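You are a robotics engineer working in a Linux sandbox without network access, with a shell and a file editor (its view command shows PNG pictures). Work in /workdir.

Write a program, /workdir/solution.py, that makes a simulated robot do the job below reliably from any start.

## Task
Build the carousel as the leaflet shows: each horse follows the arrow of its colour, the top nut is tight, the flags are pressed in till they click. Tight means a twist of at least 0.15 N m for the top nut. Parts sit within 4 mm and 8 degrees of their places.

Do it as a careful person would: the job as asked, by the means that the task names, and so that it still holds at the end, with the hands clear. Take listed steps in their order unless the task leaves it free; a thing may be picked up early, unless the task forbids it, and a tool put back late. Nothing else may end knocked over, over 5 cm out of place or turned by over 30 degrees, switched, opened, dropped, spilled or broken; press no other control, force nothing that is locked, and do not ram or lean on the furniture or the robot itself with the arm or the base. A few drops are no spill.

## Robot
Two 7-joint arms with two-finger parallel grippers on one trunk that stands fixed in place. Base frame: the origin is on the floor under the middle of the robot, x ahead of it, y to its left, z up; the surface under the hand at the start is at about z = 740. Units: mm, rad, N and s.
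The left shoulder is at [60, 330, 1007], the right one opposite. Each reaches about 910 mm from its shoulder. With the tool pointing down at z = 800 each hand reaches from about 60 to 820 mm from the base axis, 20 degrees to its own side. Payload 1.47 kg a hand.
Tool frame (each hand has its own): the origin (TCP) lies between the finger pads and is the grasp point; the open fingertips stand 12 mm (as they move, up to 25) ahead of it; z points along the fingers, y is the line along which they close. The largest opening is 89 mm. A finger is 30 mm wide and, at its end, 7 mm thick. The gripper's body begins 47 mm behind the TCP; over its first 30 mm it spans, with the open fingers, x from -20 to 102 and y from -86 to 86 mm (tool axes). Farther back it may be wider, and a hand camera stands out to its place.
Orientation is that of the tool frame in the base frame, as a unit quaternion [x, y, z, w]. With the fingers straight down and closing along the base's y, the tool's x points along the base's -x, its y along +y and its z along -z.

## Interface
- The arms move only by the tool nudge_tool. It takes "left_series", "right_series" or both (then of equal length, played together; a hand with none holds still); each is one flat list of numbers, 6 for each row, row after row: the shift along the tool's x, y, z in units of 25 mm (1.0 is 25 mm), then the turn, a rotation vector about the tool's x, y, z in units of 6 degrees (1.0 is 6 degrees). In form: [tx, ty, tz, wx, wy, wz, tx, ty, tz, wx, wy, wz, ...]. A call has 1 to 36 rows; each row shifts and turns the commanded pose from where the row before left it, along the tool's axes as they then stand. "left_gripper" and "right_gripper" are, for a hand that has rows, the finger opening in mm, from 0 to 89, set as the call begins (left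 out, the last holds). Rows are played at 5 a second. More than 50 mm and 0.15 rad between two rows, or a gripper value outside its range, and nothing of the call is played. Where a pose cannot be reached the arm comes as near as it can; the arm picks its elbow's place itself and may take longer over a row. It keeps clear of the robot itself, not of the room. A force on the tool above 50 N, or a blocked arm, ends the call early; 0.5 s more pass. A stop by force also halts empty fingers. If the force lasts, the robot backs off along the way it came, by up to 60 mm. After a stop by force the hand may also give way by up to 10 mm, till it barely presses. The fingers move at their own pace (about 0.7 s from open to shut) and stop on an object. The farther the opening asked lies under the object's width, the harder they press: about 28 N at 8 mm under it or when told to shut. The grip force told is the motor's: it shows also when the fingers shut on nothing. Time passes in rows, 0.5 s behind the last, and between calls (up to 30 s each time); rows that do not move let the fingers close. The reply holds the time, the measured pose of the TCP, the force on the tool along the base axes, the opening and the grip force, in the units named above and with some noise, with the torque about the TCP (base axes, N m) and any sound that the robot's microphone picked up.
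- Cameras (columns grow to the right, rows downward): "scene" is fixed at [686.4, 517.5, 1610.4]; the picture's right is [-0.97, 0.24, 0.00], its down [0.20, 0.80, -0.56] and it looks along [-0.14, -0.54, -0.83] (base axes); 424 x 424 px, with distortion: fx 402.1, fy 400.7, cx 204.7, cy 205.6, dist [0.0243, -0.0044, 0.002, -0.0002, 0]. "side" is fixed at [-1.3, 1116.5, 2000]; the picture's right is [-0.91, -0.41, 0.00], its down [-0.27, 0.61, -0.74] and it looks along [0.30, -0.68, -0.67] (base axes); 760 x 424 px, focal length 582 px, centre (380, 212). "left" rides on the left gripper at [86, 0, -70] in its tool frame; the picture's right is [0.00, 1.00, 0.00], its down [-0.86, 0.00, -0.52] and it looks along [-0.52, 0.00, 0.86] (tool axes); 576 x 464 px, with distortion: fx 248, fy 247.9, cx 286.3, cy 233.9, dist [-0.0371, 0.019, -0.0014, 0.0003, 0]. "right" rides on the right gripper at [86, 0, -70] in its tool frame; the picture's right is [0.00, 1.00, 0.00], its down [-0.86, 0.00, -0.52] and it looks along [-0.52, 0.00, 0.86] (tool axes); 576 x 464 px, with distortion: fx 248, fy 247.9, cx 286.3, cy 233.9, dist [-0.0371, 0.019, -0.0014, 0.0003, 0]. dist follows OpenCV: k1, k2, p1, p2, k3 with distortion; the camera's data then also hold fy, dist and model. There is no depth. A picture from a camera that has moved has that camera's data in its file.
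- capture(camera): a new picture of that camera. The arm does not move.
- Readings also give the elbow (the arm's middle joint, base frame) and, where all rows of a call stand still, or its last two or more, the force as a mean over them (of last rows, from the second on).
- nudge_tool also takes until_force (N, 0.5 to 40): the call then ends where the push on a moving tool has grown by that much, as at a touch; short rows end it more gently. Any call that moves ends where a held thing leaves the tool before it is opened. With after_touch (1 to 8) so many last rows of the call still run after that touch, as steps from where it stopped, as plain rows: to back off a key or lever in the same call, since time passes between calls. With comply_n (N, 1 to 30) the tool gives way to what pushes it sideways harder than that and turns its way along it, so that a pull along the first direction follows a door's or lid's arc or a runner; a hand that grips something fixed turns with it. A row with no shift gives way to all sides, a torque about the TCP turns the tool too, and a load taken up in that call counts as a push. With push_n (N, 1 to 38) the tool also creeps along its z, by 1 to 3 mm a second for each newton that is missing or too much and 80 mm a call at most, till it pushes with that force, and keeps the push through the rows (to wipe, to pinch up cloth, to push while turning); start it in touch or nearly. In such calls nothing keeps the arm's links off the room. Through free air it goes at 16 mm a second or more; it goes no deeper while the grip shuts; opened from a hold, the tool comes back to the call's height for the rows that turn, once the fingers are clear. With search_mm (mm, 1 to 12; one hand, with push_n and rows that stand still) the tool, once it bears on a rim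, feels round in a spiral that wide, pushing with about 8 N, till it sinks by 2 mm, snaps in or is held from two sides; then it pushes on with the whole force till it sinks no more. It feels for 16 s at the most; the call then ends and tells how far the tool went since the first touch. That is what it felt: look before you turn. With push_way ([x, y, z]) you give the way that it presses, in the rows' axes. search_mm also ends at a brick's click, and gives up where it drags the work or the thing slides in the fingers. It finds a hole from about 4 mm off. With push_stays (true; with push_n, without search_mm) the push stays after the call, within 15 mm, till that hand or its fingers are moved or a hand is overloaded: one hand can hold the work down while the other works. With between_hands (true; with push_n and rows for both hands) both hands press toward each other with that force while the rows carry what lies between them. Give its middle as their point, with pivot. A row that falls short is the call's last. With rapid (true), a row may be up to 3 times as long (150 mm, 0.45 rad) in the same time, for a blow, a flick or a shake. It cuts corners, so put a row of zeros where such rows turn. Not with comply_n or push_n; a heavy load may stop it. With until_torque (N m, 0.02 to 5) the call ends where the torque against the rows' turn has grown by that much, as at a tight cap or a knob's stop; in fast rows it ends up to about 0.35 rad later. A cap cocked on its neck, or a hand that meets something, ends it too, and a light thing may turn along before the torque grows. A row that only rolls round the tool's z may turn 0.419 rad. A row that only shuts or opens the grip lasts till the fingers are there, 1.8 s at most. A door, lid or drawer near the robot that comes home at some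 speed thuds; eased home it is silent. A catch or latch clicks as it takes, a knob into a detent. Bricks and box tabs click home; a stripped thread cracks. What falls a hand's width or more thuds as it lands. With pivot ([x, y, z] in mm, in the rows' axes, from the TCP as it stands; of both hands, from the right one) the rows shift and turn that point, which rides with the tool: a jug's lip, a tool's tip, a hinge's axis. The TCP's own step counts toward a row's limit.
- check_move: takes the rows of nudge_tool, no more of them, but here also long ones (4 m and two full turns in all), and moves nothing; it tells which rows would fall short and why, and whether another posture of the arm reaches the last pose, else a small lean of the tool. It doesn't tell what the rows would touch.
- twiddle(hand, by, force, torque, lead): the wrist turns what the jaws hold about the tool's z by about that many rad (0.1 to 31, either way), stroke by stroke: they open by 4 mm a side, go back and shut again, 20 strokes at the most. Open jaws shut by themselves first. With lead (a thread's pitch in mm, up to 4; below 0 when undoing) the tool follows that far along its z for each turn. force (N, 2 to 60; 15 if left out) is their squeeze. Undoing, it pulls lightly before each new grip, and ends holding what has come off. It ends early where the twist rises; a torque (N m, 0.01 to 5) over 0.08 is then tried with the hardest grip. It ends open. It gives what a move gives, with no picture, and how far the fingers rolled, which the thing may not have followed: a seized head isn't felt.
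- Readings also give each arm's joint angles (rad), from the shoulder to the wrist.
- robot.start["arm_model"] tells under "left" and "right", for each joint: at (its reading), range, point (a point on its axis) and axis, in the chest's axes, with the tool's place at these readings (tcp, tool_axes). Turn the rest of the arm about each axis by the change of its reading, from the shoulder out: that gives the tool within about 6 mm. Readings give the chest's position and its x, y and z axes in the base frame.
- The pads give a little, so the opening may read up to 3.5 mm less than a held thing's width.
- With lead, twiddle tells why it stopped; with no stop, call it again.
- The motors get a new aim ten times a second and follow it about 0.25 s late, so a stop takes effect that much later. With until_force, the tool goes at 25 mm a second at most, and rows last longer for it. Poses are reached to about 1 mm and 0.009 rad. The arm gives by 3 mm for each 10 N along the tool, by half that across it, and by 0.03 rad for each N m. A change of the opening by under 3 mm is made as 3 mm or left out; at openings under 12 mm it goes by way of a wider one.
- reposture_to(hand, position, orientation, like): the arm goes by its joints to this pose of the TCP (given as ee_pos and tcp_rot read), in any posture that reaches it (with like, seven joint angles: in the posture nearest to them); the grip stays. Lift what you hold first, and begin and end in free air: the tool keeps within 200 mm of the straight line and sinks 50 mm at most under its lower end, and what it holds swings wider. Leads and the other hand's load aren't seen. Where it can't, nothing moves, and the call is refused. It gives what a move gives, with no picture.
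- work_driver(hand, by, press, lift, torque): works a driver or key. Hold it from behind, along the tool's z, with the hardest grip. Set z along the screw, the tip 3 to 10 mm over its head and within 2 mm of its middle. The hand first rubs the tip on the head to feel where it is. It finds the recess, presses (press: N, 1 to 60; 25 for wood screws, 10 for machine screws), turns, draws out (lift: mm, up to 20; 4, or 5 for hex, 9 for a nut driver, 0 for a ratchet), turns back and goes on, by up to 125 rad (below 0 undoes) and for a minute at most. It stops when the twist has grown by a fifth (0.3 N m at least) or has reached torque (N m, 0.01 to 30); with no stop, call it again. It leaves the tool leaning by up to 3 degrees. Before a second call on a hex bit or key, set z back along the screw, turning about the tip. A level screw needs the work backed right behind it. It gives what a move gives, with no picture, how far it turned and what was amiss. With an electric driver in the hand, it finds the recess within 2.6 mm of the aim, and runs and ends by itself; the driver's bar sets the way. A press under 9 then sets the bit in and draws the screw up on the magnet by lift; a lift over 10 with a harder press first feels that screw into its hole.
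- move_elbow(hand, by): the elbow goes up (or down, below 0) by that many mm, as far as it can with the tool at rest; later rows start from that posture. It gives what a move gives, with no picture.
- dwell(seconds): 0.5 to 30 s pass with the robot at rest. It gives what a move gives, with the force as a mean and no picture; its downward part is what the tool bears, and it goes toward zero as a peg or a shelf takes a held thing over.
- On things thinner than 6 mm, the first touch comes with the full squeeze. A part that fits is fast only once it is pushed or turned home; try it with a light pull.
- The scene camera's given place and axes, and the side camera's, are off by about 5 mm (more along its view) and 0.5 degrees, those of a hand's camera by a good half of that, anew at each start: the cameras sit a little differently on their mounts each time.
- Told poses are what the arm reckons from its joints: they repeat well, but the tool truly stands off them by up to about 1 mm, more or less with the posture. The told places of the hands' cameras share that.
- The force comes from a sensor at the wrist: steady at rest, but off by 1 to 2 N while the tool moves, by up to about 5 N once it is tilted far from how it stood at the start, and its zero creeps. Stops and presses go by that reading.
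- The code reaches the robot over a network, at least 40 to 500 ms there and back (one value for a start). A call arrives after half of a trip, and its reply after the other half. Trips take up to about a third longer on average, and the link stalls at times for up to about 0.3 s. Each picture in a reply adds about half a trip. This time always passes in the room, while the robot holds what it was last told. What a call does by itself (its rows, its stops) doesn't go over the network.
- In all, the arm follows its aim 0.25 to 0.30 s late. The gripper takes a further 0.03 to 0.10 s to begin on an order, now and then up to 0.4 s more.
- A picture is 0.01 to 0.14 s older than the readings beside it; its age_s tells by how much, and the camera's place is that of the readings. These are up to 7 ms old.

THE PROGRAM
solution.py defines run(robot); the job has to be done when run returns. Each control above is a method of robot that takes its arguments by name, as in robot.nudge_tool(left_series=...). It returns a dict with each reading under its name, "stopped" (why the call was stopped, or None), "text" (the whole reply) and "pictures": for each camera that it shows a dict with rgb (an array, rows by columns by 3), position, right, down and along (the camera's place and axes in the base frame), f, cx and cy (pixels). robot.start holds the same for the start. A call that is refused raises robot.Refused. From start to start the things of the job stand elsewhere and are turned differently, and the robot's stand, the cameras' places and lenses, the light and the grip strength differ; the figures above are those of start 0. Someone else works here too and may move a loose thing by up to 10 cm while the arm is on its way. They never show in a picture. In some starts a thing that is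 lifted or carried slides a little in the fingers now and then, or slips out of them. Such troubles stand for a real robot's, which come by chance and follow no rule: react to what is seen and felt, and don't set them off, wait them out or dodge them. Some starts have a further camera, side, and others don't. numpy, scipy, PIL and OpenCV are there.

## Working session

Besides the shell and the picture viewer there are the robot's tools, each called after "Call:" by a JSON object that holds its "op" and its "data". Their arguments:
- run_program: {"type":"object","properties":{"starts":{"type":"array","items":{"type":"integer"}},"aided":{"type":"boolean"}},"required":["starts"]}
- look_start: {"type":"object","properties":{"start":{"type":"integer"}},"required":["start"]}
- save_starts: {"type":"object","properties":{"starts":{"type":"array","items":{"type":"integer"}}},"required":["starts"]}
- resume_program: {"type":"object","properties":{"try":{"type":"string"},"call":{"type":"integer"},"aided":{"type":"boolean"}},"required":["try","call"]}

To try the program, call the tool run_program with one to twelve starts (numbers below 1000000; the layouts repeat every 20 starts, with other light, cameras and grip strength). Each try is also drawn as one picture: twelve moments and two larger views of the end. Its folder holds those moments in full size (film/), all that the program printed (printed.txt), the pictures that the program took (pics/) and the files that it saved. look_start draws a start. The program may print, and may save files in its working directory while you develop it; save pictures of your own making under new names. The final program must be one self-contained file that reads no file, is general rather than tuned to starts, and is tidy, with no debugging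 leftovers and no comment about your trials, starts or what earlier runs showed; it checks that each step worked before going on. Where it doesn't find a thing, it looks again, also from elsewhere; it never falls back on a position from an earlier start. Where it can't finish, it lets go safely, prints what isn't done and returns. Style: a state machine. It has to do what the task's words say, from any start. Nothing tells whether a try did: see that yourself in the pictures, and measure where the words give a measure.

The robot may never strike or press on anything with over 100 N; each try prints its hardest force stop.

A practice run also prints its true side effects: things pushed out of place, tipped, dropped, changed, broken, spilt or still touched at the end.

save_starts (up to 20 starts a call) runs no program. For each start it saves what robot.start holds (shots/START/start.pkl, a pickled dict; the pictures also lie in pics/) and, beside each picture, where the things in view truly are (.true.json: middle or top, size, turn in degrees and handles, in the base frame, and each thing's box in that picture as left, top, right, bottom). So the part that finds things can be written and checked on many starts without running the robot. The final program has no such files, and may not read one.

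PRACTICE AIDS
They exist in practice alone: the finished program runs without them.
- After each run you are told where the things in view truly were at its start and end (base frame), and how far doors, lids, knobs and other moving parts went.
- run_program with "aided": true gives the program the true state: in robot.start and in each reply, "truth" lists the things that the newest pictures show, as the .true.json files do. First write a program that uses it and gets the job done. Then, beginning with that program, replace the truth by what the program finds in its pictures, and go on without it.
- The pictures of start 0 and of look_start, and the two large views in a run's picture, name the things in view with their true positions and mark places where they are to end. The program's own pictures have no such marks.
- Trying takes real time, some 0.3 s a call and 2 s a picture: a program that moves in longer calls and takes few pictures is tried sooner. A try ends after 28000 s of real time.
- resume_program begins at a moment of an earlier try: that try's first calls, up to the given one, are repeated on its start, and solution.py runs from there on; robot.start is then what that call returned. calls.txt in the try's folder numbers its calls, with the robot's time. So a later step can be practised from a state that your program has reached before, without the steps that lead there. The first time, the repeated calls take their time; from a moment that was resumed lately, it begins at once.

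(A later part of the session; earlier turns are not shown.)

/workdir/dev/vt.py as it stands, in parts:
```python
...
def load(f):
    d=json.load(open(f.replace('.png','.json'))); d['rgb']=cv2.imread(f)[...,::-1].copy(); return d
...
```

```bash
cd /workdir && cat src/c_job.py
```

```text
# ---------------------------------------------------------------- the job

State = Enum("State", "CALIBRATE NEXT SURVEY APPROACH GRASP CARRY AIM INSERT TIGHTEN RELEASE CHECK RECOVER FINISH")

TOUCH = 3.5
SNUG, FIRM = 0.18, 0.25
PITCH = 1.25


class Step:
    """A part and its seat on the base.

    mouth is the height at which it first meets its mate, gap the height over that from which it is
    aimed, and facing the camera's bearing against the part's x (None if any will do)."""

    def __init__(self, part, seat, mouth=BASE.ROD, gap=12.0, facing=None):
        self.part, self.seat, self.mouth, self.gap, self.facing = part, seat, mouth, gap, facing
        self.on_rod = facing is None
        self.tries = Counter()

    def count(self, action, limit):
        """Counts a try at an action, and gives up beyond the limit."""
        self.tries[action] += 1
        if self.tries[action] > limit:
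            raise Trouble(f"cannot {action} the {self.part.name}")
        return self.tries[action]


def leaflet(arrows):
    """The steps in the leaflet's order, for these arrows by their angle on the base."""
    ring = (240, 300, 0, 60, 120, 180)
    steps = [Step(COLUMN, frame())]
    for angle in ring:
        colour, way = arrows[angle]
        seat = frame(polar(BASE.RING, angle, -BASE.SOCKET), angle + 90 * way)
        steps.append(Step(HORSES[colour], seat, mouth=0.0, gap=33.0, facing=-90 * way))
    canopy = COLUMN.height + DISC.THICK
    steps += [Step(DISC, frame(COLUMN.height * UP)), Step(ROOF, frame(canopy * UP)),
              Step(NUT, frame((canopy + ROOF.height) * UP))]
    for angle in ring:
        seat = frame(polar(DISC.RING, angle, canopy - FLAG.PEG), -90)
        steps.append(Step(FLAG, seat, mouth=canopy, gap=14.0, facing=180))
    return steps


def spots(centre, reach, z, pitch):
    """Level grid points about a centre, listed block by block."""
    points = grid(reach, int(2 * reach / pitch) + 1) + np.r_[centre[:2], z]
    return points[np.argsort(points[:, :2] // 36 @ [100, 1], kind="stable")]


def sightings(view, part, z, pitch=3.0):
    """Where a view shows a part standing at that height, best first."""
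    ahead = view.eye + view.camera[:3, 2] * [120, 120, 0]
    points = spots(ahead, 260, z, pitch)
    points = points[view.faces(points + 0.5 * part.height * UP)]
    return search(view, part, points, part.least) if len(points) else []


class Job:
    """base is the carousel's pose, marker the part by which it is seen, loose the parts still to fit.
    taken is how the part lay in the tool's frame when it was gripped, and grip how it lies now."""

    def __init__(self, robot):
        self.link = Link(robot)
        self.arms = [Arm(self.link, side) for side in ("right", "left")]
        self.base, self.marker = None, (BASE, frame())
        self.steps, self.loose = None, {}
        self.found = self.taken = self.grip = None

    def run(self, state=State.CALIBRATE):
        try:
            while state is not State.FINISH:
                try:
                    state = getattr(self, state.name.lower())()
                except Slipped:
                    state = State.RECOVER
        except (Trouble, self.link.robot.Refused) as trouble:
            print("Stopped:", trouble)
            self.let_go()
        for arm in self.arms:
            arm.park()
        undone = ["the whole carousel"] if self.steps is None else [step.part.name for step in self.steps]
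        print("Not done: " + ", ".join(undone) if undone else "The carousel is built.")

    # ------------------------------------------------------------ what the states share

    @property
    def step(self):
        return self.steps[0]

    @property
    def board(self):
        return self.base[2, 3] - BASE.HEIGHT

    @property
    def held(self):
        return self.arm.pose @ self.grip

    @property
    def height(self):
        """How far the lower end of the part in hand is over the platform."""
        return (self.held - self.base)[2, 3]

    def use(self, arm):
        for other in self.arms:
            if other is not arm:
                other.park()
        self.arm = arm

    def lookouts(self, attempt):
        """Poses from which the arm in use sees its half of the table; others at each attempt."""
        facing = (180, 240, 120, 0)[attempt % 4]
        for ahead, aside in ((520, 240), (650, 170)):
            middle = np.array([ahead, aside * self.arm.outward, 960])
            yield upright(middle + polar(25, facing), facing)

    def seat(self):
        """Where the part in hand belongs, in the nearest of the turns that are all the same."""
        seat = self.base @ self.step.seat
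        off = yaw_of(self.held) - yaw_of(seat)
        period = self.step.part.period
        return seat @ frame(yaw=off - wrap(off, period) if period else off)

    def tool_for(self, height):
        """The tool's pose that holds the part over its seat, its end at that height over the platform."""
        return shifted(self.seat(), (height - self.step.seat[2, 3]) * UP) @ np.linalg.inv(self.grip)

    def check_hold(self):
        if self.arm.reading("opening") < 2:
            raise Slipped

    def locate(self, view, wide=True):
        """Measures the carousel's pose anew. Tells whether the view allowed it."""
        part, seat = self.marker
        expected = self.base @ seat
        doubt = (3, 3, 0, 0, 0, 2)
        pose, agreeing = fit(view, part.outline, expected, doubt)
        guesses = [climb([view], part, expected, 12, 15)[1]] + [shifted(expected, shift) for shift in grid(3, 2)]
        if wide and agreeing < 60:
            far = search(view, part, spots(expected[:3, 3], 130, expected[2, 3], 5), part.least)
            guesses += [guess for _, guess in far[:1]]
        for guess in guesses:
            other, count = fit(view, part.outline, guess, doubt)
            if count > 1.1 * agreeing + 5:
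                pose, agreeing = other, count
        if agreeing < 35:
            return False
        turn = wrap(yaw_of(pose) - yaw_of(expected), part.period)
        self.base = frame(pose[:3, 3], yaw_of(expected) + turn) @ np.linalg.inv(seat)
        return True

    def measure_grip(self, view):
        """Measures how the part lies in the fingers, where it may have slid or swung."""
        part, tool = self.step.part, self.arm.pose
        pinch = tool @ frame((0, 0, FINGERS - 12))
        best = 10
        for slide in range(0, 24, 4):
            for swing in (0, -3, 3, -6, 6) if part.slender else (0,):
                guess = pinch @ turned((0, swing, 0)) @ frame((0, 0, slide + 12 - FINGERS)) @ self.taken
                doubt = (1, 1, 1.5 if slide else 0.3, 0.7, 0.7, 0.5 if part.slender else 3 * bool(part.period))
                pose, agreeing = fit(view, part.outline, guess, doubt, pivot=pinch[:3, 3])
                worth = agreeing * (0.88 if slide else 1) * (0.85 if swing else 1)
                if worth > best:
                    best, self.grip = worth, np.linalg.inv(tool) @ pose

    def sight(self, view, near, swing=180):
        """The pose of the step's part at or about a place, or None."""
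        part = self.step.part
        value, pose = climb([view], part, near, 10, swing)
        if value < part.least:
            others = search(view, part, spots(near[:3, 3], 120, near[2, 3], 3), part.least)
            others = [other for _, other in others if apart(other, self.base) > BASE.RADIUS]
            if not others:
                return None
            pose = others[0]
        doubt = (1, 1, 0, 0, 0, 5 * bool(swing)) if part.slender else (2, 2, 0.5, 0, 0, 5 * bool(part.period))
        return fit(view, part.outline, pose, doubt)[0]

    def tool_at(self, pose):
        """The tool's pose for taking the step's part where it stands."""
        part = self.step.part
        if self.step.on_rod:
            facing = -90 * self.arm.outward
            if part is COLUMN:
                facing += wrap(yaw_of(pose) + 7.5 - facing, 15)
        else:
            facing = yaw_of(pose) + self.step.facing
        return upright(apply(pose, (part.lead, 0, part.hold)), facing)

    def hover_at(self, pose):
        """The tool's pose for sighting the step's part; a flag is seen from its broad side."""
        part = self.step.part
        hover = shifted(self.tool_at(pose), (part.height + FINGERS - part.hold + 18) * UP)
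        if part is FLAG:
            ahead = bearing(pose[:3, 3] - self.arm.pivots[0])
            hover = upright(hover[:3, 3], ahead + wrap(yaw_of(pose) + 90 - ahead, 180))
        return hover

    def detour(self, start, end):
        """Points that lead round the carousel's rod instead of over it."""
        axis = self.base[:3, 3]
        radius, begin = max(apart(end, axis), BASE.RING), bearing(start - axis)
        turn = wrap(bearing(end - axis) - begin)
        free = np.degrees(np.arccos(min(1, radius / apart(start, axis))))
        return [np.r_[(axis + polar(radius, begin + np.sign(turn) * angle))[:2], end[2]]
                for angle in np.arange(free, abs(turn), 25)]

    def let_go(self):
        """Sets a part that is still in hand down where it came from, and clears the fingers."""
        arm = self.arm
        if self.grip is not None and arm.reading("opening") > 2:
            home = self.found @ np.linalg.inv(self.grip)
            arm.move(arm.above(arm.aim))
            arm.sweep(arm.above(home))
            arm.move(shifted(home, 60 * UP))
            arm.move(home, pace=5, until_force=TOUCH)
        arm.grip(min(89, arm.reading("opening") + 12))

    # ------------------------------------------------------------ the states

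    def calibrate(self):
        """Each camera circles the base, to find its own seat, the base and the arrows."""
        for _ in range(3):
            self.base = None
            views = [self.circle(arm) for arm in self.arms]
            if all(views):
                break
        else:
            raise Trouble("the views of the base do not agree")
        pose = self.base
        arrows = {angle: BASE.arrow(views[-1], pose, angle) for angle in range(0, 360, 60)}
        front = min((angle for angle in arrows if arrows[angle][0] == "pink"),
                    key=lambda angle: abs(wrap(yaw_of(pose) + angle)), default=0)
        self.base = pose @ frame(yaw=front)
        self.steps = leaflet({angle: arrows[(angle + front) % 360] for angle in arrows})
        return State.NEXT

    def circle(self, arm):
        """Takes four views of the base and fits the arm's camera to them. Gives them if they agree."""
        self.use(arm)
        rough = self.find_base() if self.base is None else self.base
        arm.aim, arm.offset = shifted(arm.aim, arm.offset), np.zeros(3)
        views, poses = [], []
        for quarter, tilt in enumerate((15, -10, 0, -10)):
            facing = 180 + 90 * quarter * arm.outward
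            place = np.r_[rough[:2, 3], 975] + polar(20 + 2 * tilt, facing) + polar(25, facing - 90) - (8, 0, 0)
            arm.travel(upright(place, facing) @ turned((0, -tilt, 0)))
            view = arm.look()
            value, pose = climb([view], BASE, rough, 15, 15)
            if value < BASE.least:
                return None
            if not views:
                arm.cast = view.cast_at(apply(pose, arc(66, 0, 0, 175, 10)))
            views.append(view)
            poses.append(fit(view, BASE.outline, pose, (5, 5, 5, 0, 0, 3))[0])
        mount, pose, error = calibrate(views, poses)
        if self.base is None:
            self.base = pose
        offset = (pose - self.base)[:3, 3]
        if error > 0.4 or np.linalg.norm(offset) > 6:
            return None
        arm.mount, arm.offset, arm.aim = mount, offset, shifted(arm.aim, -offset)
        for view in views:
            view.remount(mount, -offset)
        return views

    def find_base(self):
        for attempt in range(3):
            middle = upright((540, 60 * self.arm.outward, 985), 180)
            for pose in ([] if attempt else [middle]) + list(self.lookouts(attempt)):
                self.arm.travel(pose)
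                seen = sightings(self.arm.look(), BASE, TABLE + 28, 6)
                if seen:
                    return seen[0][1]
        raise Trouble("the base is not to be seen")

    def next(self):
        if not self.steps:
            return State.FINISH
        return State.APPROACH if self.loose.get(self.step.part) else State.SURVEY

    def survey(self):
        """Looks the table over for the parts that are still to be fitted."""
        attempt = self.step.count("find", 4) - 1
        views = []
        for arm in sorted(self.arms, key=lambda arm: arm is not self.arm):
            self.use(arm)
            for pose in self.lookouts(attempt):
                arm.travel(pose)
                views.append(arm.look())
        wanted = [step.part for step in self.steps]
        taken, self.loose = [(BASE.RADIUS, self.base)], {}
        for part in (DISC, ROOF, COLUMN, HORSES["pink"], HORSES["teal"], NUT, HORSES["white"], FLAG):
            if part not in wanted:
                continue
            rated = []
            for view in views:
                for _, pose in sightings(view, part, self.board + part.rest):
                    if all(apart(pose, other) > 12 for _, other in rated):
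                        middle = pose[:3, 3] + 0.5 * part.height * UP
                        seeing = [view] + [other for other in views if other is not view and other.faces(middle)
                                           and apart(other.eye, pose) < 260]
                        pose = climb(seeing, part, pose, 3, 180)[1]
                        rated.append((np.mean([score(other, part, pose) for other in seeing]), pose))
            self.loose[part] = []
            for value, pose in sorted(rated, key=lambda item: -item[0]):
                free = all(apart(pose, other) > radius + 0.5 * part.radius for radius, other in taken)
                if free and value > 0.8 * part.least and len(self.loose[part]) < wanted.count(part):
                    self.loose[part].append(pose)
                    taken.append((part.radius, pose))
        return State.NEXT

    def approach(self):
        """Goes over the nearest of the step's parts and sights it from close by."""
        part = self.step.part
        self.loose[part].sort(key=lambda pose: apart(pose, self.base))
        pose = self.loose[part].pop(0)
        self.use(min(self.arms, key=lambda arm: apart(pose, arm.pivots[0])))
        for _ in range(5):
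            hover = self.hover_at(pose)
            if apart(hover, self.arm.aim) > 30 or abs(wrap(yaw_of(hover) - yaw_of(self.arm.aim))) > 30:
                self.arm.travel(hover, opening=part.width + 14)
            else:
                self.arm.sweep(hover)
            pose = self.sight(self.arm.look(), pose)
            if pose is None:
                break
            better = self.hover_at(pose)
            if apart(better, hover) < 5 and abs(wrap(yaw_of(better) - yaw_of(hover))) < 15:
                self.found = pose
                return State.GRASP
        return State.NEXT

    def grasp(self):
        step, arm = self.step, self.arm
        part = step.part
        step.count("take", 8)
        level, tool = arm.aim[2, 3], self.tool_at(self.found)
        arm.sweep(shifted(tool, (level - tool[2, 3]) * UP), opening=part.width + 14)
        pose = None if arm.move(tool, pace=5, until_force=6) else self.sight(arm.look(), self.found, 0)
        if pose is not None and apart(pose, self.found) < 4:
            if apart(self.tool_at(pose), arm.pose) > 0.8:
                arm.move(shifted(tool, (pose - self.found)[:3, 3]))
            if abs(arm.grip(0) - part.width) < min(3.5, part.width - 2):
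                self.grip = np.linalg.inv(arm.pose) @ pose
                self.grip[1, 3] = 0
                if not step.on_rod:
                    self.grip[:3, :3] = upright((0, 0, 0), step.facing)[:3, :3].T
                self.taken = self.grip.copy()
                arm.lift(32, pace=8)
                return State.CARRY
            arm.grip(part.width + 14)
        arm.lift(level - arm.aim[2, 3])
        self.loose[part].append(self.found)
        return State.APPROACH

    def carry(self):
        """Brings the part over its seat, clear of all that stands on the way."""
        step, arm = self.step, self.arm
        step.count("carry", 10)
        tallest = step.seat[2, 3] + step.part.height if not step.on_rod else step.mouth
        for clearance in (15, 10) if step.part is FLAG else (30, 20, 12):
            high = self.tool_for(tallest + clearance) @ frame((-55 * step.on_rod, 0, 0))
            if arm.posture(high) is not None:
                break
        arm.lift((high - arm.aim)[2, 3])
        self.check_hold()
        if arm.sweep(high, by=[] if step.on_rod else self.detour(arm.aim[:3, 3], high[:3, 3])):
            raise Trouble(f"the {step.part.name} cannot be brought to its place")
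        before, view = self.base, arm.look()
        self.check_hold()
        if not self.locate(view):
            raise Trouble("the carousel is not to be seen")
        self.measure_grip(view)
        return State.AIM if apart(before, self.base) < 8 else State.CARRY

    def aim(self):
        """Sights the part against its seat from close over it, till a new look changes nothing."""
        step, arm = self.step, self.arm
        for _ in range(3):
            if arm.move(self.tool_for(step.mouth + step.gap), pace=5, until_force=TOUCH):
                return State.CARRY
            before, view = self.base, arm.look()
            self.check_hold()
            self.locate(view, wide=False)
            self.measure_grip(view)
            if apart(before, self.base) > 8:
                return State.CARRY
            if np.linalg.norm((self.tool_for(step.mouth + step.gap) - arm.pose)[:3, 3] * [1, 1, 0.3]) < 1.5:
                break
        return State.INSERT

    def insert(self):
        """Lowers the part till it touches. Further tries spiral outward from the aim."""
        step, arm = self.step, self.arm
        part, attempt = step.part, step.count("fit", 12)
        end = {NUT: step.mouth - 5, COLUMN: BASE.ROD + 9 - PALM - self.grip[2, 3]}.get(part, step.seat[2, 3])
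        above = shifted(self.tool_for(step.mouth + 3), polar(0.6 * np.sqrt(attempt - 1), 137.5 * attempt))
        if not arm.move(above, pace=5, until_force=TOUCH):
            arm.trim(above, self.grip[:3, 3])
            arm.lift(end - step.mouth - 6, pace=5 if step.on_rod else 3, until_force=TOUCH)
        self.check_hold()
        early = self.height - step.mouth
        if early > 2:
            self.taken[2, 3] = self.grip[2, 3] = self.grip[2, 3] + early
        elif self.gone_home():
            return State.TIGHTEN if part is NUT else State.RELEASE
        arm.lift(step.mouth + step.gap - self.height, pace=10)
        return State.AIM if attempt % 4 else State.CARRY

    def gone_home(self):
        """Tells whether the part has entered its mate. A peg on the rim feels for the hole first."""
        step, arm, touched = self.step, self.arm, self.height
        if step.on_rod:
            return touched < step.mouth - (3 if step.part is NUT else 10)
        if step.part is not FLAG:
            return touched < step.seat[2, 3] + 2 or "it sank" in arm.press(10, search_mm=3) and self.height < -5
        told = arm.press(26, search_mm=3)
        if "it sank" in told and "snap" not in told:
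            return "snap" in arm.press(34, rows=15) or self.height < touched - 6
        return "snap" in told

    def pin(self, arm):
        """Presses the platform's edge to the mat with the other hand's shut fingers. Gives the way back."""
        angle = yaw_of(self.base) + 60 * round((120 * arm.outward - yaw_of(self.base)) / 60)
        sideways = upright((0, 0, 0), angle + 180) @ turned((0, 72, 0))

        def corner_at(radius, height):
            return shifted(sideways, self.base[:3, 3] + polar(radius, angle, height) - apply(sideways, (-15, 0, FINGERS)))

        way = [corner_at(190, 130), corner_at(110, 10), corner_at(70.5, 10)]
        arm.grip(6)
        if not arm.jump(way[0]) or arm.move(way[1], pace=25) or arm.move(way[2], pace=5, until_force=4):
            raise Trouble("the other hand does not get to the base")
        arm.move(corner_at(70.5, -8), pace=2, until_force=3)
        arm.press(15, rows=10, push_way=(-UP @ sideways[:3, :3]).tolist(), push_stays=True)
        return way[::-1]

    def stroke(self, angle, spin, twist):
        """Turns the nut on, then opens and rolls the wrist back. Tells whether the twist was reached."""
        arm, lowest = self.arm, (self.base @ self.step.seat)[2, 3] + NUT.hold
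        if arm.reading("grip_force") < 5:
            if abs(arm.grip(0) - NUT.width) > 3.5:
                raise Slipped
            self.grip = np.linalg.inv(arm.pose) @ frame(arm.pose[:3, 3] - NUT.hold * UP)
        angle, start = min(angle, arm.roll_room(1)), arm.aim
        roll = arm.reading("joint angles")[6]
        sink = np.clip(start[2, 3] - lowest, 0, PITCH * angle / 360)
        stopped = arm.screw(angle, sink, spin, until_torque=twist)
        sink *= np.degrees(abs(arm.reading("joint angles")[6] - roll)) / angle
        centre = arm.pose[:3, 3] + 0.25 * arm.reading("contact_force")
        centre[2] = start[2, 3] + NUT.hold - self.grip[2, 3] - sink
        arm.grip(NUT.width + 14)
        arm.screw(-arm.roll_room(-1))
        arm.move(upright(centre, yaw_of(arm.aim)))
        return bool(stopped) and "torque" in stopped

    def tighten(self):
        """Runs the nut down in long strokes, draws it up, and proves the twist with a new grip."""
        helper = next(other for other in self.arms if other is not self.arm)
        way_back, tight = self.pin(helper), False
        self.arm.aim = self.arm.pose
        try:
            for _ in range(16):
                if self.stroke(360, 20, SNUG):
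                    self.stroke(120, 6, FIRM)
                    tight = self.stroke(30, 4, SNUG)
                    if tight:
                        break
        finally:
            helper.aim = helper.pose
            helper.lift(12, pace=4)
            helper.move(*way_back[1:], pace=20)
            helper.jump(upright((400, 300 * helper.outward, CRUISE), 90 * helper.outward))
        if not tight:
            raise Trouble("the top nut does not get tight")
        return State.RELEASE

    def release(self):
        part, arm = self.step.part, self.arm
        arm.grip(part.width + 11)
        arm.lift(part.height + FINGERS - part.hold + 25 + (60 if part is COLUMN else 0), pace=15)
        self.grip = None
        return State.CHECK

    def check(self):
        """Looks whether the part sits where it belongs; if in doubt, from another side too."""
        step, arm = self.step, self.arm
        for attempt in range(3):
            if attempt:
                arm.sweep(arm.above(shifted(arm.aim, 0, 50 * arm.outward * UP)))
            view = arm.look()
            self.locate(view, wide=False)
            seat = self.base @ step.seat
            value, pose = climb([view], step.part, seat, 6, 12)
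            if value > 0.7 * step.part.least and apart(pose, seat) < 4.5:
                break
        else:
            return State.RECOVER
        self.steps.pop(0)
        if step.part is DISC:
            pose = max((fit(view, DISC.outline, guess, (1, 1, 1, 0, 0, 3)) for guess in (seat, pose)),
                       key=lambda result: result[1])[0]
            self.marker = DISC, np.linalg.inv(self.base) @ pose
            for later in self.steps:
                if later.part is FLAG:
                    later.seat = self.marker[1] @ np.linalg.inv(step.seat) @ later.seat
        return State.NEXT

    def recover(self):
        self.grip = None
        self.arm.move(self.arm.above(self.arm.aim))
        self.arm.look()
        raise Trouble(f"the {self.step.part.name} is lost")


def run(robot):
    Job(robot).run()
```

```bash
cd /workdir && ls dev && cat dev/mk.py dev/tail.py dev/lg.py dev/sm.py && ls && nproc
```

```text
b_arm_v1.py
c_job_v1.py
cal1.py
cal12.pkl
cal_r0.npy
col1.py
crop.py
d1.py
d2.py
d3.py
e1.py
e10.py
e11.py
e2.py
e3.py
e4.py
e5.py
e6.py
e7.py
e8.py
e9.py
geo.py
ik_t.py
lg.py
lib0.py
lib1.py
m1.py
m2.py
m3.py
mk.py
ov.py
rect.py
sl.py
sm.py
st12.py
t1.py
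t2.py
t3.py
t4.py
t5.py
t6.py
t7.py
t8.py
tail.py
tile.py
vt.py
x1.py
x2.py
"""mk.py [final] | [run call] [--stop EXPR] [--extra file]"""
import sys,glob,pickle,base64
a=sys.argv[1:]; s=''.join(open(f).read() for f in sorted(glob.glob('/workdir/src/*.py')))
if a[:1]!=['final']:
    s+=open('/workdir/dev/tail.py').read()
    if a and not a[0].startswith('--'):
        r=a[0].split('_'); d=glob.glob(f'/workdir/runs/{int(r[0]):03d}_start{r[1] if r[1:] else "*"}')[0]; st=pickle.load(open(d+'/states.pkl','rb')); n=int(a[1])
        s+=f'RESUME = ({n}, "{base64.b64encode(st[max(k for k in st if k<=n)]).decode()}")\n'; print(d)
    if '--stop' in a: s+=f'STOP = lambda name, job: {a[a.index("--stop")+1]}\n'
    if '--extra' in a: s+=open(a[a.index('--extra')+1]).read()
open('/workdir/solution.py','w').write(s); compile(s,'s','exec'); print(len(s.split('\n')),'lines')


# ======== DEV TAIL
import pickle, io, base64, time, traceback
np.set_printoptions(precision=2, suppress=True, linewidth=220)
_LOG = open("log.txt", "w"); _N = [0]; _FITS = []; _SEEN = {}
def log(*a): print(*a, file=_LOG, flush=True)
def P(p): return f"{p[:3,3]} y{yaw_of(p):.1f} l{np.degrees(p[:2,2])}"
_PARTS = {p.name: p for p in (BASE, COLUMN, DISC, ROOF, NUT, FLAG, *HORSES.values())}
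_call = Link.call
def _logged(self, control, **k):
    try:
        r = _call(self, control, **k)
    except Exception as e:
        log("REFUSED", control, e); raise
    _N[0] += 1
    h = k.get("hand") or k.get("camera") or ("left" if "left_series" in k else "right")
    if control == "capture":
        log(f"#{_N[0]} PIC {h}")
        if "truth" in r and JOB[0].steps:
            j = JOB[0]; at = j.arm.pose[:3, 3]
            for t in r["truth"]:
                c = t.get("centre") or t.get("top")
                if apart(c, at) < 45 or t.get("tilt", 0) > 3: log("      T", t["name"], c, t.get("yaw"), t.get("tilt"))
            for t in r["truth"]:
                c = np.array(t.get("centre") or t.get("top")); seen = _SEEN.setdefault(t["name"], [])
                if min([np.linalg.norm(c - o) for o in seen] + [999]) > 12:
                    if _N[0] > 30 and apart(c, at) > 45 and apart(c, j.base) > 80: log("      MOVED", t["name"], c, t.get("yaw"), t.get("tilt"))
                    if c[2] < 830: seen.append(c)
    else:
        R = Rotation.from_quat(r[h + "_tcp_rot"]).as_matrix()
        o = {a: b for a, b in k.items() if not a.endswith("series") and a not in ("hand", "position", "orientation", "like", "push_way")}
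        x = [e for e in r["text"].split("\n") if "joints allow" not in e and not e.startswith(("left_", "right_", "chest", "time_s", "stops so", "stopped in", "truth"))]
        log(f"#{_N[0]} {r['time_s']} {control[:4]} {h[0]} n{len(k.get(h + '_series', [])) // 6}", o or "", r[h + "_ee_pos"], f"b{bearing(R[:, 0]):.1f}", np.degrees(-R[:2, 2]).round(1), "F", r[h + "_contact_force"], "Mz", r[h + "_moment"][2], "op", r[h + "_opening"],
            "q7", r[h + "_joint angles"][6], ("STOP " + r["stopped"][r["stopped"].find("):") + 3:][:60]) if r["stopped"] else "", x or "")
    return r
Link.call = _logged
_fit, _climb = fit, climb
def fit(view, outline, pose, doubt, prior=None, pivot=None):
    p, k = _fit(view, outline, pose, doubt, prior, pivot)
    name = outline.__self__.name
    if traceback.extract_stack(limit=2)[0].name in ("measure_grip", "locate"):
        _TRIED.append((k, name, p, view.camera)); return p, k
    log("   fit", name, k, P(p), "d", (p - pose)[:3, 3]); _FITS.append((_N[0], name, p, view.camera, k))
    return p, k
def climb(views, part, pose, reach, swing):
    v, p = _climb(views, part, pose, reach, swing)
    if traceback.extract_stack(limit=2)[0].name not in ("search", "survey", "locate"):
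        log("   climb", part.name, round(v, 2), P(p), "d", (p - pose)[:3, 3]); _FITS.append((_N[0], part.name, p, views[0].camera, -v))
    return v, p
_TRIED = []
def _multi(fn, get):
    f = getattr(Job, fn)
    def g(self, view, **k):
        _TRIED.clear(); before = get(self); r = f(self, view, **k); p = get(self)
        ks = [t[0] for t in _TRIED]; m = min(_TRIED, key=lambda t: np.abs(t[2] - p).sum())
        extra = f"grip {self.grip[:3,3]} sw {np.degrees(self.grip[:2,2])}" if fn == "measure_grip" else r
        log("  ", fn, m[1], m[0], f"(first {ks[0]} max {max(ks)})", P(p), "d", (p - before)[:3, 3], extra); _FITS.append((_N[0], m[1], p, view.camera, m[0]))
        return r
    setattr(Job, fn, g)
_multi("measure_grip", lambda j: j.held); _multi("locate", lambda j: j.base @ j.marker[1])
class _Pk(pickle.Pickler):
    def persistent_id(s, o):
        if isinstance(o, Part): return "P" + o.name
        if isinstance(o, Link): return "L"
        if isinstance(o, Arm): return "A" + o.side
        if o is Step: return "S"
JOB = [None]; _STATES = {}
def _dump(job, name):
    f = io.BytesIO(); _Pk(f).dump((name, {k: v for k, v in job.__dict__.items() if k != "steps"}, [s.__dict__ for s in job.steps or []], [a.__dict__ for a in job.arms]))
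    _STATES[_N[0]] = f.getvalue(); pickle.dump(_STATES, open("states.pkl", "wb")); pickle.dump(_FITS, open("fits.pkl", "wb"))
def _wrap(name):
    f = getattr(Job, name.lower())
    def g(self):
        _dump(self, name); log(f"== {name} after #{_N[0]}", self.step.part.name if self.steps else "", len(self.steps or []))
        if STOP and self.steps is not None and STOP(name, self): raise SystemExit
        r = f(self)
        if name == "SURVEY":
            for p, l in self.loose.items(): log("   ", p.name, [(round(q[0, 3]), round(q[1, 3]), round(yaw_of(q))) for q in l])
        if name == "CALIBRATE" and self.base is not None:
            log("   ", P(self.base))
            for a in self.arms: log("    cast", a.side, a.cast, "mount", a.mount, "offset", a.offset)
        return r
    setattr(Job, name.lower(), g)
for _s in State:
    if hasattr(Job, _s.name.lower()): _wrap(_s.name)
RESUME = STOP = None
def run(robot):
    t = time.time()
    try:
        if RESUME is None:
            JOB[0] = job = Job(robot); job.run()
        else:
            _N[0] = RESUME[0]; link = Link(robot); arms = {s: Arm.__new__(Arm) for s in ("right", "left")}
            class U(pickle.Unpickler):
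                def persistent_load(s, i): return _PARTS[i[1:]] if i[0] == "P" else link if i == "L" else arms[i[1:]]
            name, d, steps, ad = U(io.BytesIO(base64.b64decode(RESUME[1]))).load()
            JOB[0] = job = Job.__new__(Job); job.__dict__.update(d); job.steps = []
            for s in steps:
                job.steps.append(Step(s["part"], s["seat"])); job.steps[-1].__dict__.update(s)
            for a in ad: arms[a["side"]].__dict__.update(a)
            PATCH(job)
            job.run(State[name])
    except SystemExit:
        print("dev stop")
    finally:
        pickle.dump(_FITS, open("fits.pkl", "wb")); print("calls", _N[0], "real", round(time.time() - t), "sim", JOB[0].link.readings["time_s"])
def PATCH(job): pass
"""lg.py RUN_START from to : compact log between two call numbers"""
import sys,re,glob
r=sys.argv[1].split('_'); d=glob.glob(f'/workdir/runs/{int(r[0]):03d}_start{r[1] if r[1:] else "*"}')[0]
a,b=int(sys.argv[2]),int(sys.argv[3]); n=0
for l in open(d+'/log.txt'):
    m=re.match(r'#(\d+)',l)
    if m: n=int(m.group(1))
    if a<=n<=b:
        l=l.rstrip().replace(' q7',' q').replace("'","").replace('_gripper','').replace('nudg ','').replace(', ',',')
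        l=re.sub(r' +',' ',l); l=re.sub(r'STOP the force on the tool changed by as much as was asked; the c','TOUCH',l); l=re.sub(r' l\[ ?-?0\. +-?0\. ?\]','',l)
        l=re.sub(r' q -?[\d.]+','',l) if '-q' not in sys.argv else l
        print(l[:int(sys.argv[4]) if len(sys.argv)>4 and sys.argv[4].isdigit() else 260])
"""sm.py RUN : per part: inserts, searches, slides seen, weakest check"""
import sys,re,glob
for d in sorted(glob.glob(f'/workdir/runs/{int(sys.argv[1]):03d}_*'),key=lambda d:int(d.split('start')[1])):
    rows={}; st=None
    for l in open(d+'/log.txt'):
        m=re.match(r'== (\w+) after #(\d+) (.*) (\d+)$',l)
        if m:
            st=m.group(1); r=rows.setdefault(int(m.group(4)),dict(name=m.group(3),at=m.group(2),n={},s=0,z=[],c=[]))
            r['n'][st]=r['n'].get(st,0)+1
        if st is None: continue
        if 'search_mm' in l and r['name']!='flag': r['s']+=1
        m=re.search(r'measure_grip .* grip \[(.*?)\] sw \[(.*?)\]',l)
        if m: r['z'].append(float(m.group(1).split()[2]))
        m=re.search(r'climb .*? ([\d.]+) \[',l)
        if m and st=='CHECK': r['c'].append(float(m.group(1)))
    out=[]
    for k,r in rows.items():
        if not r['name'].strip(): continue
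        hold=dict(column=100,disc=34.5,roof=54.5,nut=28,horse=99,flag=46)[r['name'].split()[-1]]
        f=[f"{s[:3]}{n}" for s,n in r['n'].items() if n>1 and s!='NEXT']+([f"srch{r['s']}"] if r['s'] else [])+([f"z{[round(z-hold) for z in r['z']]}"] if any(abs(z-hold)>2.5 for z in r['z']) else [])+([f"chk{r['c']}"] if r['c'] and (min(r['c'])<0.5 or len(r['c'])>1) else [])
        if f: out.append(f"{r['name'].split()[-1]}{k}#{r['at']} "+' '.join(f))
    print(d.split('/')[-1],' | '.join(out))
dev
pics
runs
shots
show.py
solution.py
src
start0
v
2
```

```bash
cd /workdir && ls runs | tail -20 && python3 dev/lg.py 18_7 112 135 && cat runs/018_start7/printed.txt | tail -20; cat dev/vt.py
```

```text
013_start0
013_start1
014_start0
014_start1
015_start0
015_start1
015_start2
015_start3
015_start4
015_start5
016_start3
017_start3
018_start0
018_start10
018_start11
018_start4
018_start6
018_start7
018_start8
018_start9
#112 273.6 l n1 {until_force: 3.5} [649.7,18.9,899.3] b0.0 [-0.9 -0. ] F [-0.1,-0.1,-0.1] Mz -0.01 op 6.0
#113 PIC left
 T pink horse [650.0,19.0,851.0] 90.0 1
 locate base 150 (first 150 max 150) [597.79 19.63 768.44] y0.0 d [ 0.13 -0. -0. ] True
 measure_grip pink horse 32 (first 32 max 34) [650.88 18.35 800.43] y90.0 l[-0.1 -0.09] d [ 0.35 -0.23 0.01] grip [-0.22 0.51 98.44] sw [0.82 0.09]
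== INSERT after #113 pink horse 13
#114 278.8 l n7 {until_force: 3.5} [649.2,19.1,869.0] b0.0 [-0.9 -0. ] F [0.1,-0.1,-0.3] Mz -0.01 op 6.0
#115 279.8 l n1 [649.9,20.5,869.3] b0.0 [-0.9 -0. ] F [0.0,-0.2,-0.3] Mz -0.01 op 6.0
#116 280.8 l n1 [648.9,20.3,869.3] b0.0 [-0.9 -0. ] F [0.3,-0.1,-0.6] Mz -0.01 op 6.0
#117 283.1 l n7 {until_force: 3.5} [649.6,19.9,852.4] b0.0 [-1. -0.] F [0.4,0.0,0.5] Mz -0.01 op 6.0 TOUCH
== RELEASE after #117 pink horse 13
#118 284.5 l n2 {left: 17.0} [649.6,19.9,852.4] b0.0 [-1. -0.] F [0.1,-0.1,0.2] Mz -0.02 op 16.8
#119 286.1 l n4 [649.7,19.8,904.9] b0.0 [-1. -0.] F [-0.1,-0.1,-0.6] Mz -0.02 op 16.8
== CHECK after #119 pink horse 13
#120 PIC left
 T pink horse [651.0,20.0,804.0] 90.0 0
 locate base 138 (first 138 max 138) [597.85 19.78 768.44] y-0.1 d [ 0.06 0.15 -0. ] True
 climb pink horse 0.78 [651.86 19.64 753.44] y88.4 d [ 1.01 -0.09 0. ]
== NEXT after #120 white horse 12
== APPROACH after #120 white horse 12
#121 289.7 l n3 [631.4,29.4,1001.5] b0.0 [-1.1 0.1] F [0.0,0.1,0.5] Mz -0.01 op 16.8
#122 293.9 repo l n0 [567.8,334.1,1000.1] b-179.9 [-0.1 0.1] F [0.1,0.0,0.1] Mz -0.01 op 16.8
#123 295.4 l n3 {left: 20.0} [567.5,334.6,894.8] b180.0 [-0.1 -0. ] F [0.2,-0.1,0.1] Mz -0.01 op 20.1
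#124 PIC left
 T white horse [568.0,335.0,800.0] -90.0 0
 climb white horse 0.73 [565.87 334.35 749.44] y-84.6 d [-1.8 0. 0. ]
 fit white horse 20 [566.98 334.63 749.44] y-88.4 d [1.11 0.27 0. ]
== GRASP after #124 white horse 12
#125 297.5 l n1 {left: 20.0} [567.6,334.6,894.6] b-178.7 [-0.2 0.1] F [0.0,0.4,-0.3] Mz -0.02 op 20.1
#126 300.3 l n10 {until_force: 6} [567.1,334.8,848.2] b-178.7 [-0.2 0.1] F [0.0,0.3,0.3] Mz -0.01 op 20.1
#127 PIC left
 T white horse [568.0,335.0,800.0] -90.0 0
 climb white horse 0.69 [565.85 334.63 749.44] y-88.4 d [-1.13 0. 0. ]
 fit white horse 12 [566.28 334.84 749.44] y-88.4 d [0.43 0.21 0. ]
#128 302.6 l n2 {left: 0.0} [567.1,334.7,848.5] b-178.2 [-0.2 0.1] F [0.1,0.2,0.3] Mz -0.01 op 6.0
#129 304.1 l n4 [567.1,335.2,880.8] b-178.2 [-0.2 -0. ] F [0.0,0.0,-0.4] Mz -0.02 op 6.0
== CARRY after #129 white horse 12
#130 306.0 l n3 [566.8,335.5,984.3] b-178.1 [-0.2 0.1] F [0.6,0.0,0.0] Mz -0.02 op 6.0
#131 307.9 l n17 [578.4,282.6,984.2] b157.6 [-0.2 -0.2] F [0.7,0.5,-0.3] Mz -0.01 op 0.0 STOP the held thing left the tool; the commanded pose is now the [heard: thud]
== RECOVER after #131 white horse 12
#132 308.9 l n1 [578.3,282.4,1000.9] b157.6 [-0.1 -0.1] F [0.2,0.0,0.2] Mz -0.01 op 0.0
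#133 PIC left
 T white horse [562.0,267.0,786.0] -96.0 81
#134 310.7 l n2 {left: 12.0} [578.3,282.4,1000.6] b157.6 [-0.1 -0.1] F [0.2,0.1,0.0] Mz -0.01 op 12.0
#135 313.2 repo l n0 [400.2,299.8,1000.7] b89.9 [-0.2 0.1] F [0.2,-0.1,0.0] Mz -0.01 op 12.0
Stopped: the white horse is lost
Not done: white horse, teal horse, pink horse, canopy disc, roof, top nut, flag, flag, flag, flag, flag, flag
calls 135 real 475 sim 313.2
import sys,json,time,glob,re,os
exec(open('/workdir/src/a_vision.py').read())
np.set_printoptions(precision=2,suppress=True,linewidth=200)
def load(f):
    d=json.load(open(f.replace('.png','.json'))); d['rgb']=cv2.imread(f)[...,::-1].copy(); return d
def V(f,mount=np.zeros(6),cast=None):
    p=load(f); return View(p,np.array(mount),np.zeros(2) if cast is None else cast)
def show(v,items,scale=4,box=None,pad=20):
    allp=np.concatenate([v.project(apply(pose,c)) for o,pose in items for _,c in o(apply(np.linalg.inv(pose),v.eye))])
    x0,y0=np.maximum(allp.min(0)-pad,0).astype(int); x1,y1=np.minimum(allp.max(0)+pad,[576,464]).astype(int)
    if box: 
        scale=box/max(x1-x0,y1-y0)
    im=cv2.resize(np.clip(v.rgb[y0:y1,x0:x1]*1.2,0,255).astype(np.uint8),None,fx=scale,fy=scale,interpolation=cv2.INTER_CUBIC)
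    T=lambda p:tuple(np.round(((p-[x0,y0]+.5)*scale-.5)*8).astype(int))
    for o,pose in items:
        for _,c in o(apply(np.linalg.inv(pose),v.eye)):
            for p in v.project(apply(pose,c)): cv2.circle(im,T(p),8,(0,0,255),-1,cv2.LINE_AA,3)
        for p in matches(v,o,pose,1.5)[1]: cv2.circle(im,T(p),6,(0,255,0),-1,cv2.LINE_AA,3)
    return im[::-1,::-1,::-1].copy()
def sheet(ims,cols,out='/workdir/v/a.png'):
    H=max(i.shape[0] for i in ims);W=max(i.shape[1] for i in ims)
    ims=[cv2.copyMakeBorder(i,0,H-i.shape[0],0,W-i.shape[1],0) for i in ims]
    while len(ims)%cols: ims.append(ims[0]*0)
    cv2.imwrite(out,np.vstack([np.hstack(ims[r:r+cols]) for r in range(0,len(ims),cols)]))
def classes(v):
    C=dict(teal=(0,200,200),mat=(0,90,0),white=(255,255,255),pink=(255,120,200),red=(255,0,0),wood=(110,80,50),gold=(200,140,0),yellow=(55,115,0),dark=(0,0,140))
    return np.clip(sum(v.maps[k][...,None]*np.array(c) for k,c in C.items()),0,255).astype(np.uint8)[::-1,::-1,::-1].copy()
def P(p): return f'{p[:3,3]} yaw {yaw_of(p):.1f} lean {np.degrees(p[:2,2])}'
CAM=np.eye(4); CAM[:3,:3]=np.array([[0,1,0],[-0.8564,0,-0.5163],[-0.5163,0,0.8564]]).T; CAM[:3,3]=[86,0,-70]
def tool(v): return v.told@np.linalg.inv(CAM)
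def rundir(s):
    r=str(s).split('_'); return glob.glob(f'/workdir/runs/{int(r[0]):03d}_start{r[1] if r[1:] else "*"}')[0]
def picfile(d,n):
    caps=[int(l.split()[0][1:]) for l in open(d+'/log.txt') if ' PIC ' in l]
    fs=sorted((f for f in glob.glob(d+'/pics/*.png') if not os.path.basename(f).startswith('000')),key=lambda f:int(os.path.basename(f).split('_')[0]))
    return fs[len(fs)-len(caps)+caps.index(n)]
def runview(s,n):
    import pickle
    d=rundir(s); f=picfile(d,n); side='left' if 'left' in f else 'right'
    txt=open(d+'/log.txt').read(); m=re.search('cast '+side+r' \[(.*?)\]',txt)
    v=V(f,cast=np.array(m.group(1).split(),float) if m else None); last={}
    for k,name,p,cam,sc in pickle.load(open(d+'/fits.pkl','rb')):
        if k==n: last[name]=p; v.camera=cam; v.eye=cam[:3,3]
    return v,last
PARTS={p.name:p for p in (BASE,COLUMN,DISC,ROOF,NUT,FLAG,*HORSES.values())}
```

View /workdir/start0/pics/000_scene.png

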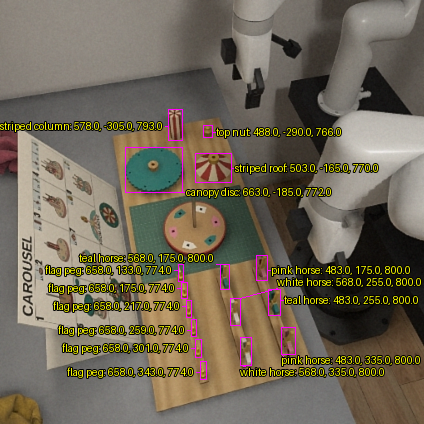

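```bash
cd /workdir && grep -n "^==" runs/018_start4/log.txt | grep -i "nut" ; a=$(grep "== TIGHTEN" runs/018_start4/log.txt | sed 's/.*#\([0-9]*\).*/\1/'); python3 dev/lg.py 18_4 $((a-4)) $((a+20)) 200; echo ...; b=$(grep "== RELEASE.*nut" runs/018_start4/log.txt | sed 's/.*#\([0-9]*\).*/\1/'); python3 dev/lg.py 18_4 $((b-20)) $((b+4)) 200; python3 dev/sm.py 18
```

```text
471:== NEXT after #218 top nut 7
472:== APPROACH after #218 top nut 7
479:== GRASP after #221 top nut 7
488:== CARRY after #226 top nut 7
497:== AIM after #229 top nut 7
506:== INSERT after #231 top nut 7
510:== TIGHTEN after #234 top nut 7
574:== RELEASE after #297 top nut 7
577:== CHECK after #299 top nut 7
#230 587.6 r n12 {until_force: 3.5} [599.0,20.3,962.0] b89.8 [ 0.6 -0.3] F [0.4,-0.5,0.4] Mz -0.01 op 24.8
#231 PIC right
 T striped column [598.0,21.0,812.0] -90.0 0
 T canopy disc [598.0,20.0,867.0] -91.0 0
 T striped roof [598.0,19.0,885.0] -91.0 0
 T top nut [599.0,19.0,949.0] 90.0 1
 locate canopy disc 131 (first 131 max 133) [598.17 20.44 855.33] y-0.7 d [0.18 0.18 0. ] True
 measure_grip top nut 42 (first 42 max 42) [598.46 20.6 933.03] y0.0 l[ 0.47 -0.38] d [0.05 0.02 0.08] grip [ 0.13 -0.22 28.98] sw [-0.05 -0.17]
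== INSERT after #231 top nut 7
#232 591.3 r n2 {until_force: 3.5} [598.9,20.0,952.9] b89.8 [0. 0.2] F [0.5,-0.4,0.6] Mz -0.01 op 24.8
#233 592.5 r n1 [597.7,19.8,952.5] b89.8 [0. 0.2] F [0.3,-0.4,0.5] Mz -0.02 op 24.8
#234 594.5 r n3 {until_force: 3.5} [597.7,20.1,943.0] b89.8 [-0. -0.] F [0.4,-0.4,1.2] Mz -0.02 op 24.8 TOUCH
== TIGHTEN after #234 top nut 7
#235 596.1 l n2 {left: 6.0} [401.7,300.7,1001.6] b89.8 [0.1 0.1] F [0.0,-0.2,-0.1] Mz 0.01 op 5.9
#236 602.6 repo l n0 [497.4,203.0,921.7] b-60.2 [-26.7 47.5] F [1.0,0.5,0.4] Mz -0.14 op 5.9
#237 604.8 l n6 [536.7,133.2,801.7] b-60.3 [-26.6 47.6] F [1.2,0.7,0.1] Mz -0.18 op 5.9
#238 607.6 l n8 {until_force: 4} [555.8,98.8,801.5] b-60.2 [-26.7 47.5] F [0.9,0.1,0.0] Mz -0.1 op 5.9
#239 610.3 l n9 {until_force: 3} [556.1,98.6,789.3] b-60.2 [-26.7 47.5] F [0.9,0.4,0.9] Mz -0.11 op 5.9 TOUCH
#240 613.3 l n10 {push_n: 15,push_stays: True} [556.3,98.6,789.0] b-61.2 [-26.7 47.6] F [-2.8,4.0,16.8] Mz -0.15 op 5.6
#241 616.5 r n11 {until_torque: 0.18} [597.3,19.4,942.1] b-127.3 [0. 0.3] F [-1.2,-3.3,0.5] Mz 0.0 op 24.8
#242 618.2 r n2 {right: 39.0} [597.5,19.9,941.5] b-127.3 [0. 0.3] F [0.2,-0.2,0.7] Mz -0.01 op 39.2
#243 622.4 r n15 [597.0,20.2,941.4] b-170.9 [-0.2 0.1] F [0.4,-0.4,0.2] Mz -0.03 op 39.2
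#244 623.6 r n1 [596.8,19.0,940.7] b-171.1 [-0.2 0.1] F [0.3,-0.4,0.6] Mz -0.02 op 39.2
#245 625.2 r n2 {right: 0.0} [596.8,18.7,941.4] b-170.9 [0.2 0. ] F [1.7,1.7,1.2] Mz -0.01 op 24.8
#246 629.5 r n16 {until_torque: 0.18} [597.2,16.4,940.3] b-121.8 [0.1 0.2] F [-1.6,-4.2,4.2] Mz 0.0 op 24.8
#247 631.6 r n2 {right: 39.0} [597.2,16.7,940.4] b-122.0 [0.1 0.3] F [0.1,-0.3,0.8] Mz -0.02 op 38.9
#248 635.7 r n15 [596.7,18.8,939.1] b-170.8 [-0.1 -0. ] F [0.2,-0.3,0.8] Mz -0.02 op 38.9
#249 636.9 r n1 [597.3,15.6,939.4] b-171.2 [-0.1 -0. ] F [0.3,-0.2,0.8] Mz -0.02 op 38.9
#250 638.5 r n2 {right: 0.0} [596.3,16.6,939.8] b-171.1 [-0.1 -0.2] F [0.6,2.2,1.0] Mz 0.0 op 24.8
#251 642.7 r n16 {until_torque: 0.18} [596.6,14.9,938.4] b-120.8 [-0. -0.] F [-0.3,-2.1,3.1] Mz -0.02 op 24.8
#252 644.4 r n2 {right: 39.0} [596.5,15.5,937.8] b-120.7 [-0. -0.] F [0.3,-0.2,1.0] Mz -0.01 op 38.9
#253 648.4 r n15 [597.3,15.2,938.1] b-170.9 [-0. 0.1] F [0.2,-0.4,0.5] Mz -0.01 op 38.9
#254 649.7 r n1 [596.5,14.4,938.6] b-171.2 [-0. 0.1] F [0.3,-0.3,0.8] Mz -0.02 op 38.9
...
#277 710.7 r n2 {right: 39.0} [593.6,11.2,931.9] b-121.4 [ 0.1 -0.1] F [0.2,-0.3,0.7] Mz -0.01 op 39.2
#278 714.8 r n15 [594.2,10.4,931.7] b-171.9 [-0.2 -0. ] F [0.4,0.0,0.7] Mz -0.02 op 39.2
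#279 716.0 r n1 [593.8,9.7,931.8] b-172.1 [-0.2 0.1] F [0.1,-0.1,0.3] Mz -0.01 op 39.2
#280 717.6 r n2 {right: 0.0} [593.0,10.4,931.6] b-172.0 [-0.2 -0.1] F [-0.6,2.4,0.7] Mz 0.02 op 24.8
#281 719.9 r n16 {until_torque: 0.18} [594.0,10.6,931.4] b133.9 [-0.3 -0. ] F [0.7,0.7,0.5] Mz -0.07 op 24.8 STOP the torque grew by the amount asked; the commanded pose is n
#282 721.5 r n2 {right: 39.0} [592.7,10.9,931.8] b134.0 [-0.3 -0. ] F [0.0,-0.2,0.7] Mz -0.02 op 38.9
#283 723.4 r n4 [592.7,11.0,931.7] b-156.1 [-0.1 -0. ] F [0.0,0.1,0.7] Mz -0.01 op 38.9
#284 724.7 r n1 [593.1,10.8,931.1] b-156.3 [-0. -0.] F [0.0,0.1,0.8] Mz -0.01 op 38.9
#285 727.1 r n2 {right: 0.0} [593.1,10.9,930.8] b-156.3 [0.1 0.2] F [-2.1,-2.3,0.8] Mz -0.03 op 24.8
#286 729.5 r n21 {until_torque: 0.25} [593.9,11.0,930.8] b-174.2 [ 0. -0.1] F [1.2,-0.8,0.5] Mz -0.13 op 23.9 STOP the torque grew by the amount asked; the commanded pose is n
#287 732.0 r n2 {right: 39.0} [592.9,11.5,930.3] b-173.5 [-0.1 0.1] F [-0.2,-0.2,0.6] Mz -0.02 op 39.2
#288 733.3 r n1 [592.2,11.7,930.7] b-153.4 [-0.2 -0.1] F [0.0,-0.2,0.6] Mz -0.01 op 39.2
#289 734.5 r n1 [593.3,11.3,931.1] b-153.6 [-0.2 0.1] F [0.2,-0.2,0.7] Mz -0.01 op 39.2
#290 737.0 r n2 {right: 0.0} [593.1,10.8,930.1] b-153.8 [-0.2 0.2] F [0.1,-1.7,0.9] Mz -0.02 op 24.8
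#291 739.8 r n8 {until_torque: 0.18} [593.5,11.1,930.6] b-172.7 [-0.1 0.1] F [1.4,-0.3,0.5] Mz -0.2 op 24.5 STOP the torque grew by the amount asked; the commanded pose is n
#292 742.1 r n2 {right: 39.0} [593.2,11.0,929.7] b-172.4 [-0. 0.1] F [0.1,0.0,0.5] Mz -0.01 op 38.9
#293 743.3 r n1 [592.8,11.1,929.6] b-153.3 [-0.2 0.1] F [0.5,-0.1,0.6] Mz -0.01 op 38.9
#294 744.6 r n1 [594.0,10.6,930.6] b-153.5 [-0.2 0.1] F [0.0,-0.3,0.8] Mz -0.03 op 39.2
#295 746.2 l n3 [555.4,98.1,792.2] b-60.8 [-26.5 47.6] F [1.1,0.3,0.1] Mz -0.15 op 5.9
#296 749.5 l n11 [497.2,202.9,922.2] b-60.6 [-26.7 47.5] F [1.4,0.3,-0.1] Mz -0.18 op 5.9
#297 755.4 repo l n0 [401.4,300.9,1001.5] b90.0 [-0.2 0.3] F [0.0,-0.6,0.0] Mz 0.01 op 5.9
== RELEASE after #297 top nut 7
#298 756.8 r n2 {right: 36.0} [594.3,10.6,930.3] b-153.5 [0.3 0.1] F [0.1,-0.1,0.6] Mz -0.01 op 36.0
#299 758.6 r n4 [593.3,11.2,985.6] b-153.5 [0.3 0.1] F [0.1,-0.2,0.5] Mz -0.02 op 36.0
== CHECK after #299 top nut 7
#300 PIC right
 T striped column [592.0,12.0,812.0] -97.0 0
 T canopy disc [593.0,12.0,867.0] -98.0 0
 T striped roof [592.0,11.0,885.0] -98.0 0
 T top nut [592.0,11.0,923.0] 168.0 0
 locate canopy disc 130 (first 15 max 130) [592.32 11.53 855.33] y-8.2 d [-5.84 -8.91 -0. ] True
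 climb top nut 0.74 [591.42 10.84 906.66] y-8.2 d [-0.4 -0.18 0. ]
== NEXT after #300 flag 6
== APPROACH after #300 flag 6
#301 766.8 repo r n0 [400.2,-300.3,999.9] b-90.2 [0. 0.2] F [0.2,-0.1,0.5] Mz -0.03 op 36.0
018_start0 horse15#49 AIM2 INS2 srch2 | horse14#81 AIM2 INS2 srch1 | horse13#112 z[0, 3] | horse11#153 AIM2 INS2 srch1 z[0, 0, 6, 7, 5] | flag5#363 z[1, 7, 1, 0]
018_start4 
018_start6 flag4#340 z[1, 0, 3, 1]
018_start7 horse15#50 z[6, 8, 8]
018_start8 nut7#217 chk[0.52, 0.63, 0.72]
018_start9 horse15#49 srch1
018_start10 nut7#220 chk[0.77, 0.81]
018_start11 horse13#88 z[6, 6] | horse11#128 AIM2 INS2 srch1
```

```bash
cd /workdir && ls runs/018_start4 runs/018_start4/film; python3 - <<'E'
import pickle,numpy as np,cv2,glob
np.set_printoptions(precision=2,suppress=True)
s=pickle.load(open('shots/0/start.pkl','rb')); m=s['arm_model']['left']
for k in m: print(k,np.array(m[k]))
a=cv2.imread('shots/0/pics/000_side.png'); print(a.shape)
b=cv2.imread('shots/0/pics/000_left.png')
f=sorted(glob.glob('runs/018_start4/film/*')); print([cv2.imread(x).shape for x in f[:2]])
E
```

```text
runs/018_start4:
calls.txt
film
film.png
fits.pkl
log.txt
pics
printed.txt
solution.py
states.pkl

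runs/018_start4/film:
00_0s.png
01_32s.png
02_111s.png
03_150s.png
04_197s.png
05_279s.png
06_351s.png
07_488s.png
08_605s.png
09_749s.png
10_1027s.png
11_1083s.png
at [ 1.33 -0.53 -0.94  2.19 -0.44  1.31 -2.57]
range [[-3.05  3.05]
 [-2.02  2.06]
 [-3.05  3.05]
 [-0.05  3.16]
 [-3.05  3.05]
 [-1.66  3.11]
 [-3.05  3.05]]
point [[ 60.  330.    0. ]
 [ 60.  330.    0. ]
 [ 24.8 473.6 253. ]
 [ 72.4 457.9 268.5]
 [383.1 295.5 248.6]
 [383.1 295.5 248.6]
 [447.  254.2 151.7]]
axis [[ 0.    0.   -1.  ]
 [ 0.97  0.24  0.  ]
 [ 0.12 -0.49 -0.86]
 [ 0.4   0.82 -0.41]
 [-0.81  0.53  0.26]
 [ 0.54  0.84  0.  ]
 [-0.   -0.    1.  ]]
slides [False False False False False False False]
tcp [447.1 254.2   1.9]
tool_axes [[-1.  0. -0.]
 [ 0.  1.  0.]
 [ 0.  0. -1.]]
(424, 760, 3)
[(400, 640, 3), (400, 640, 3)]
```

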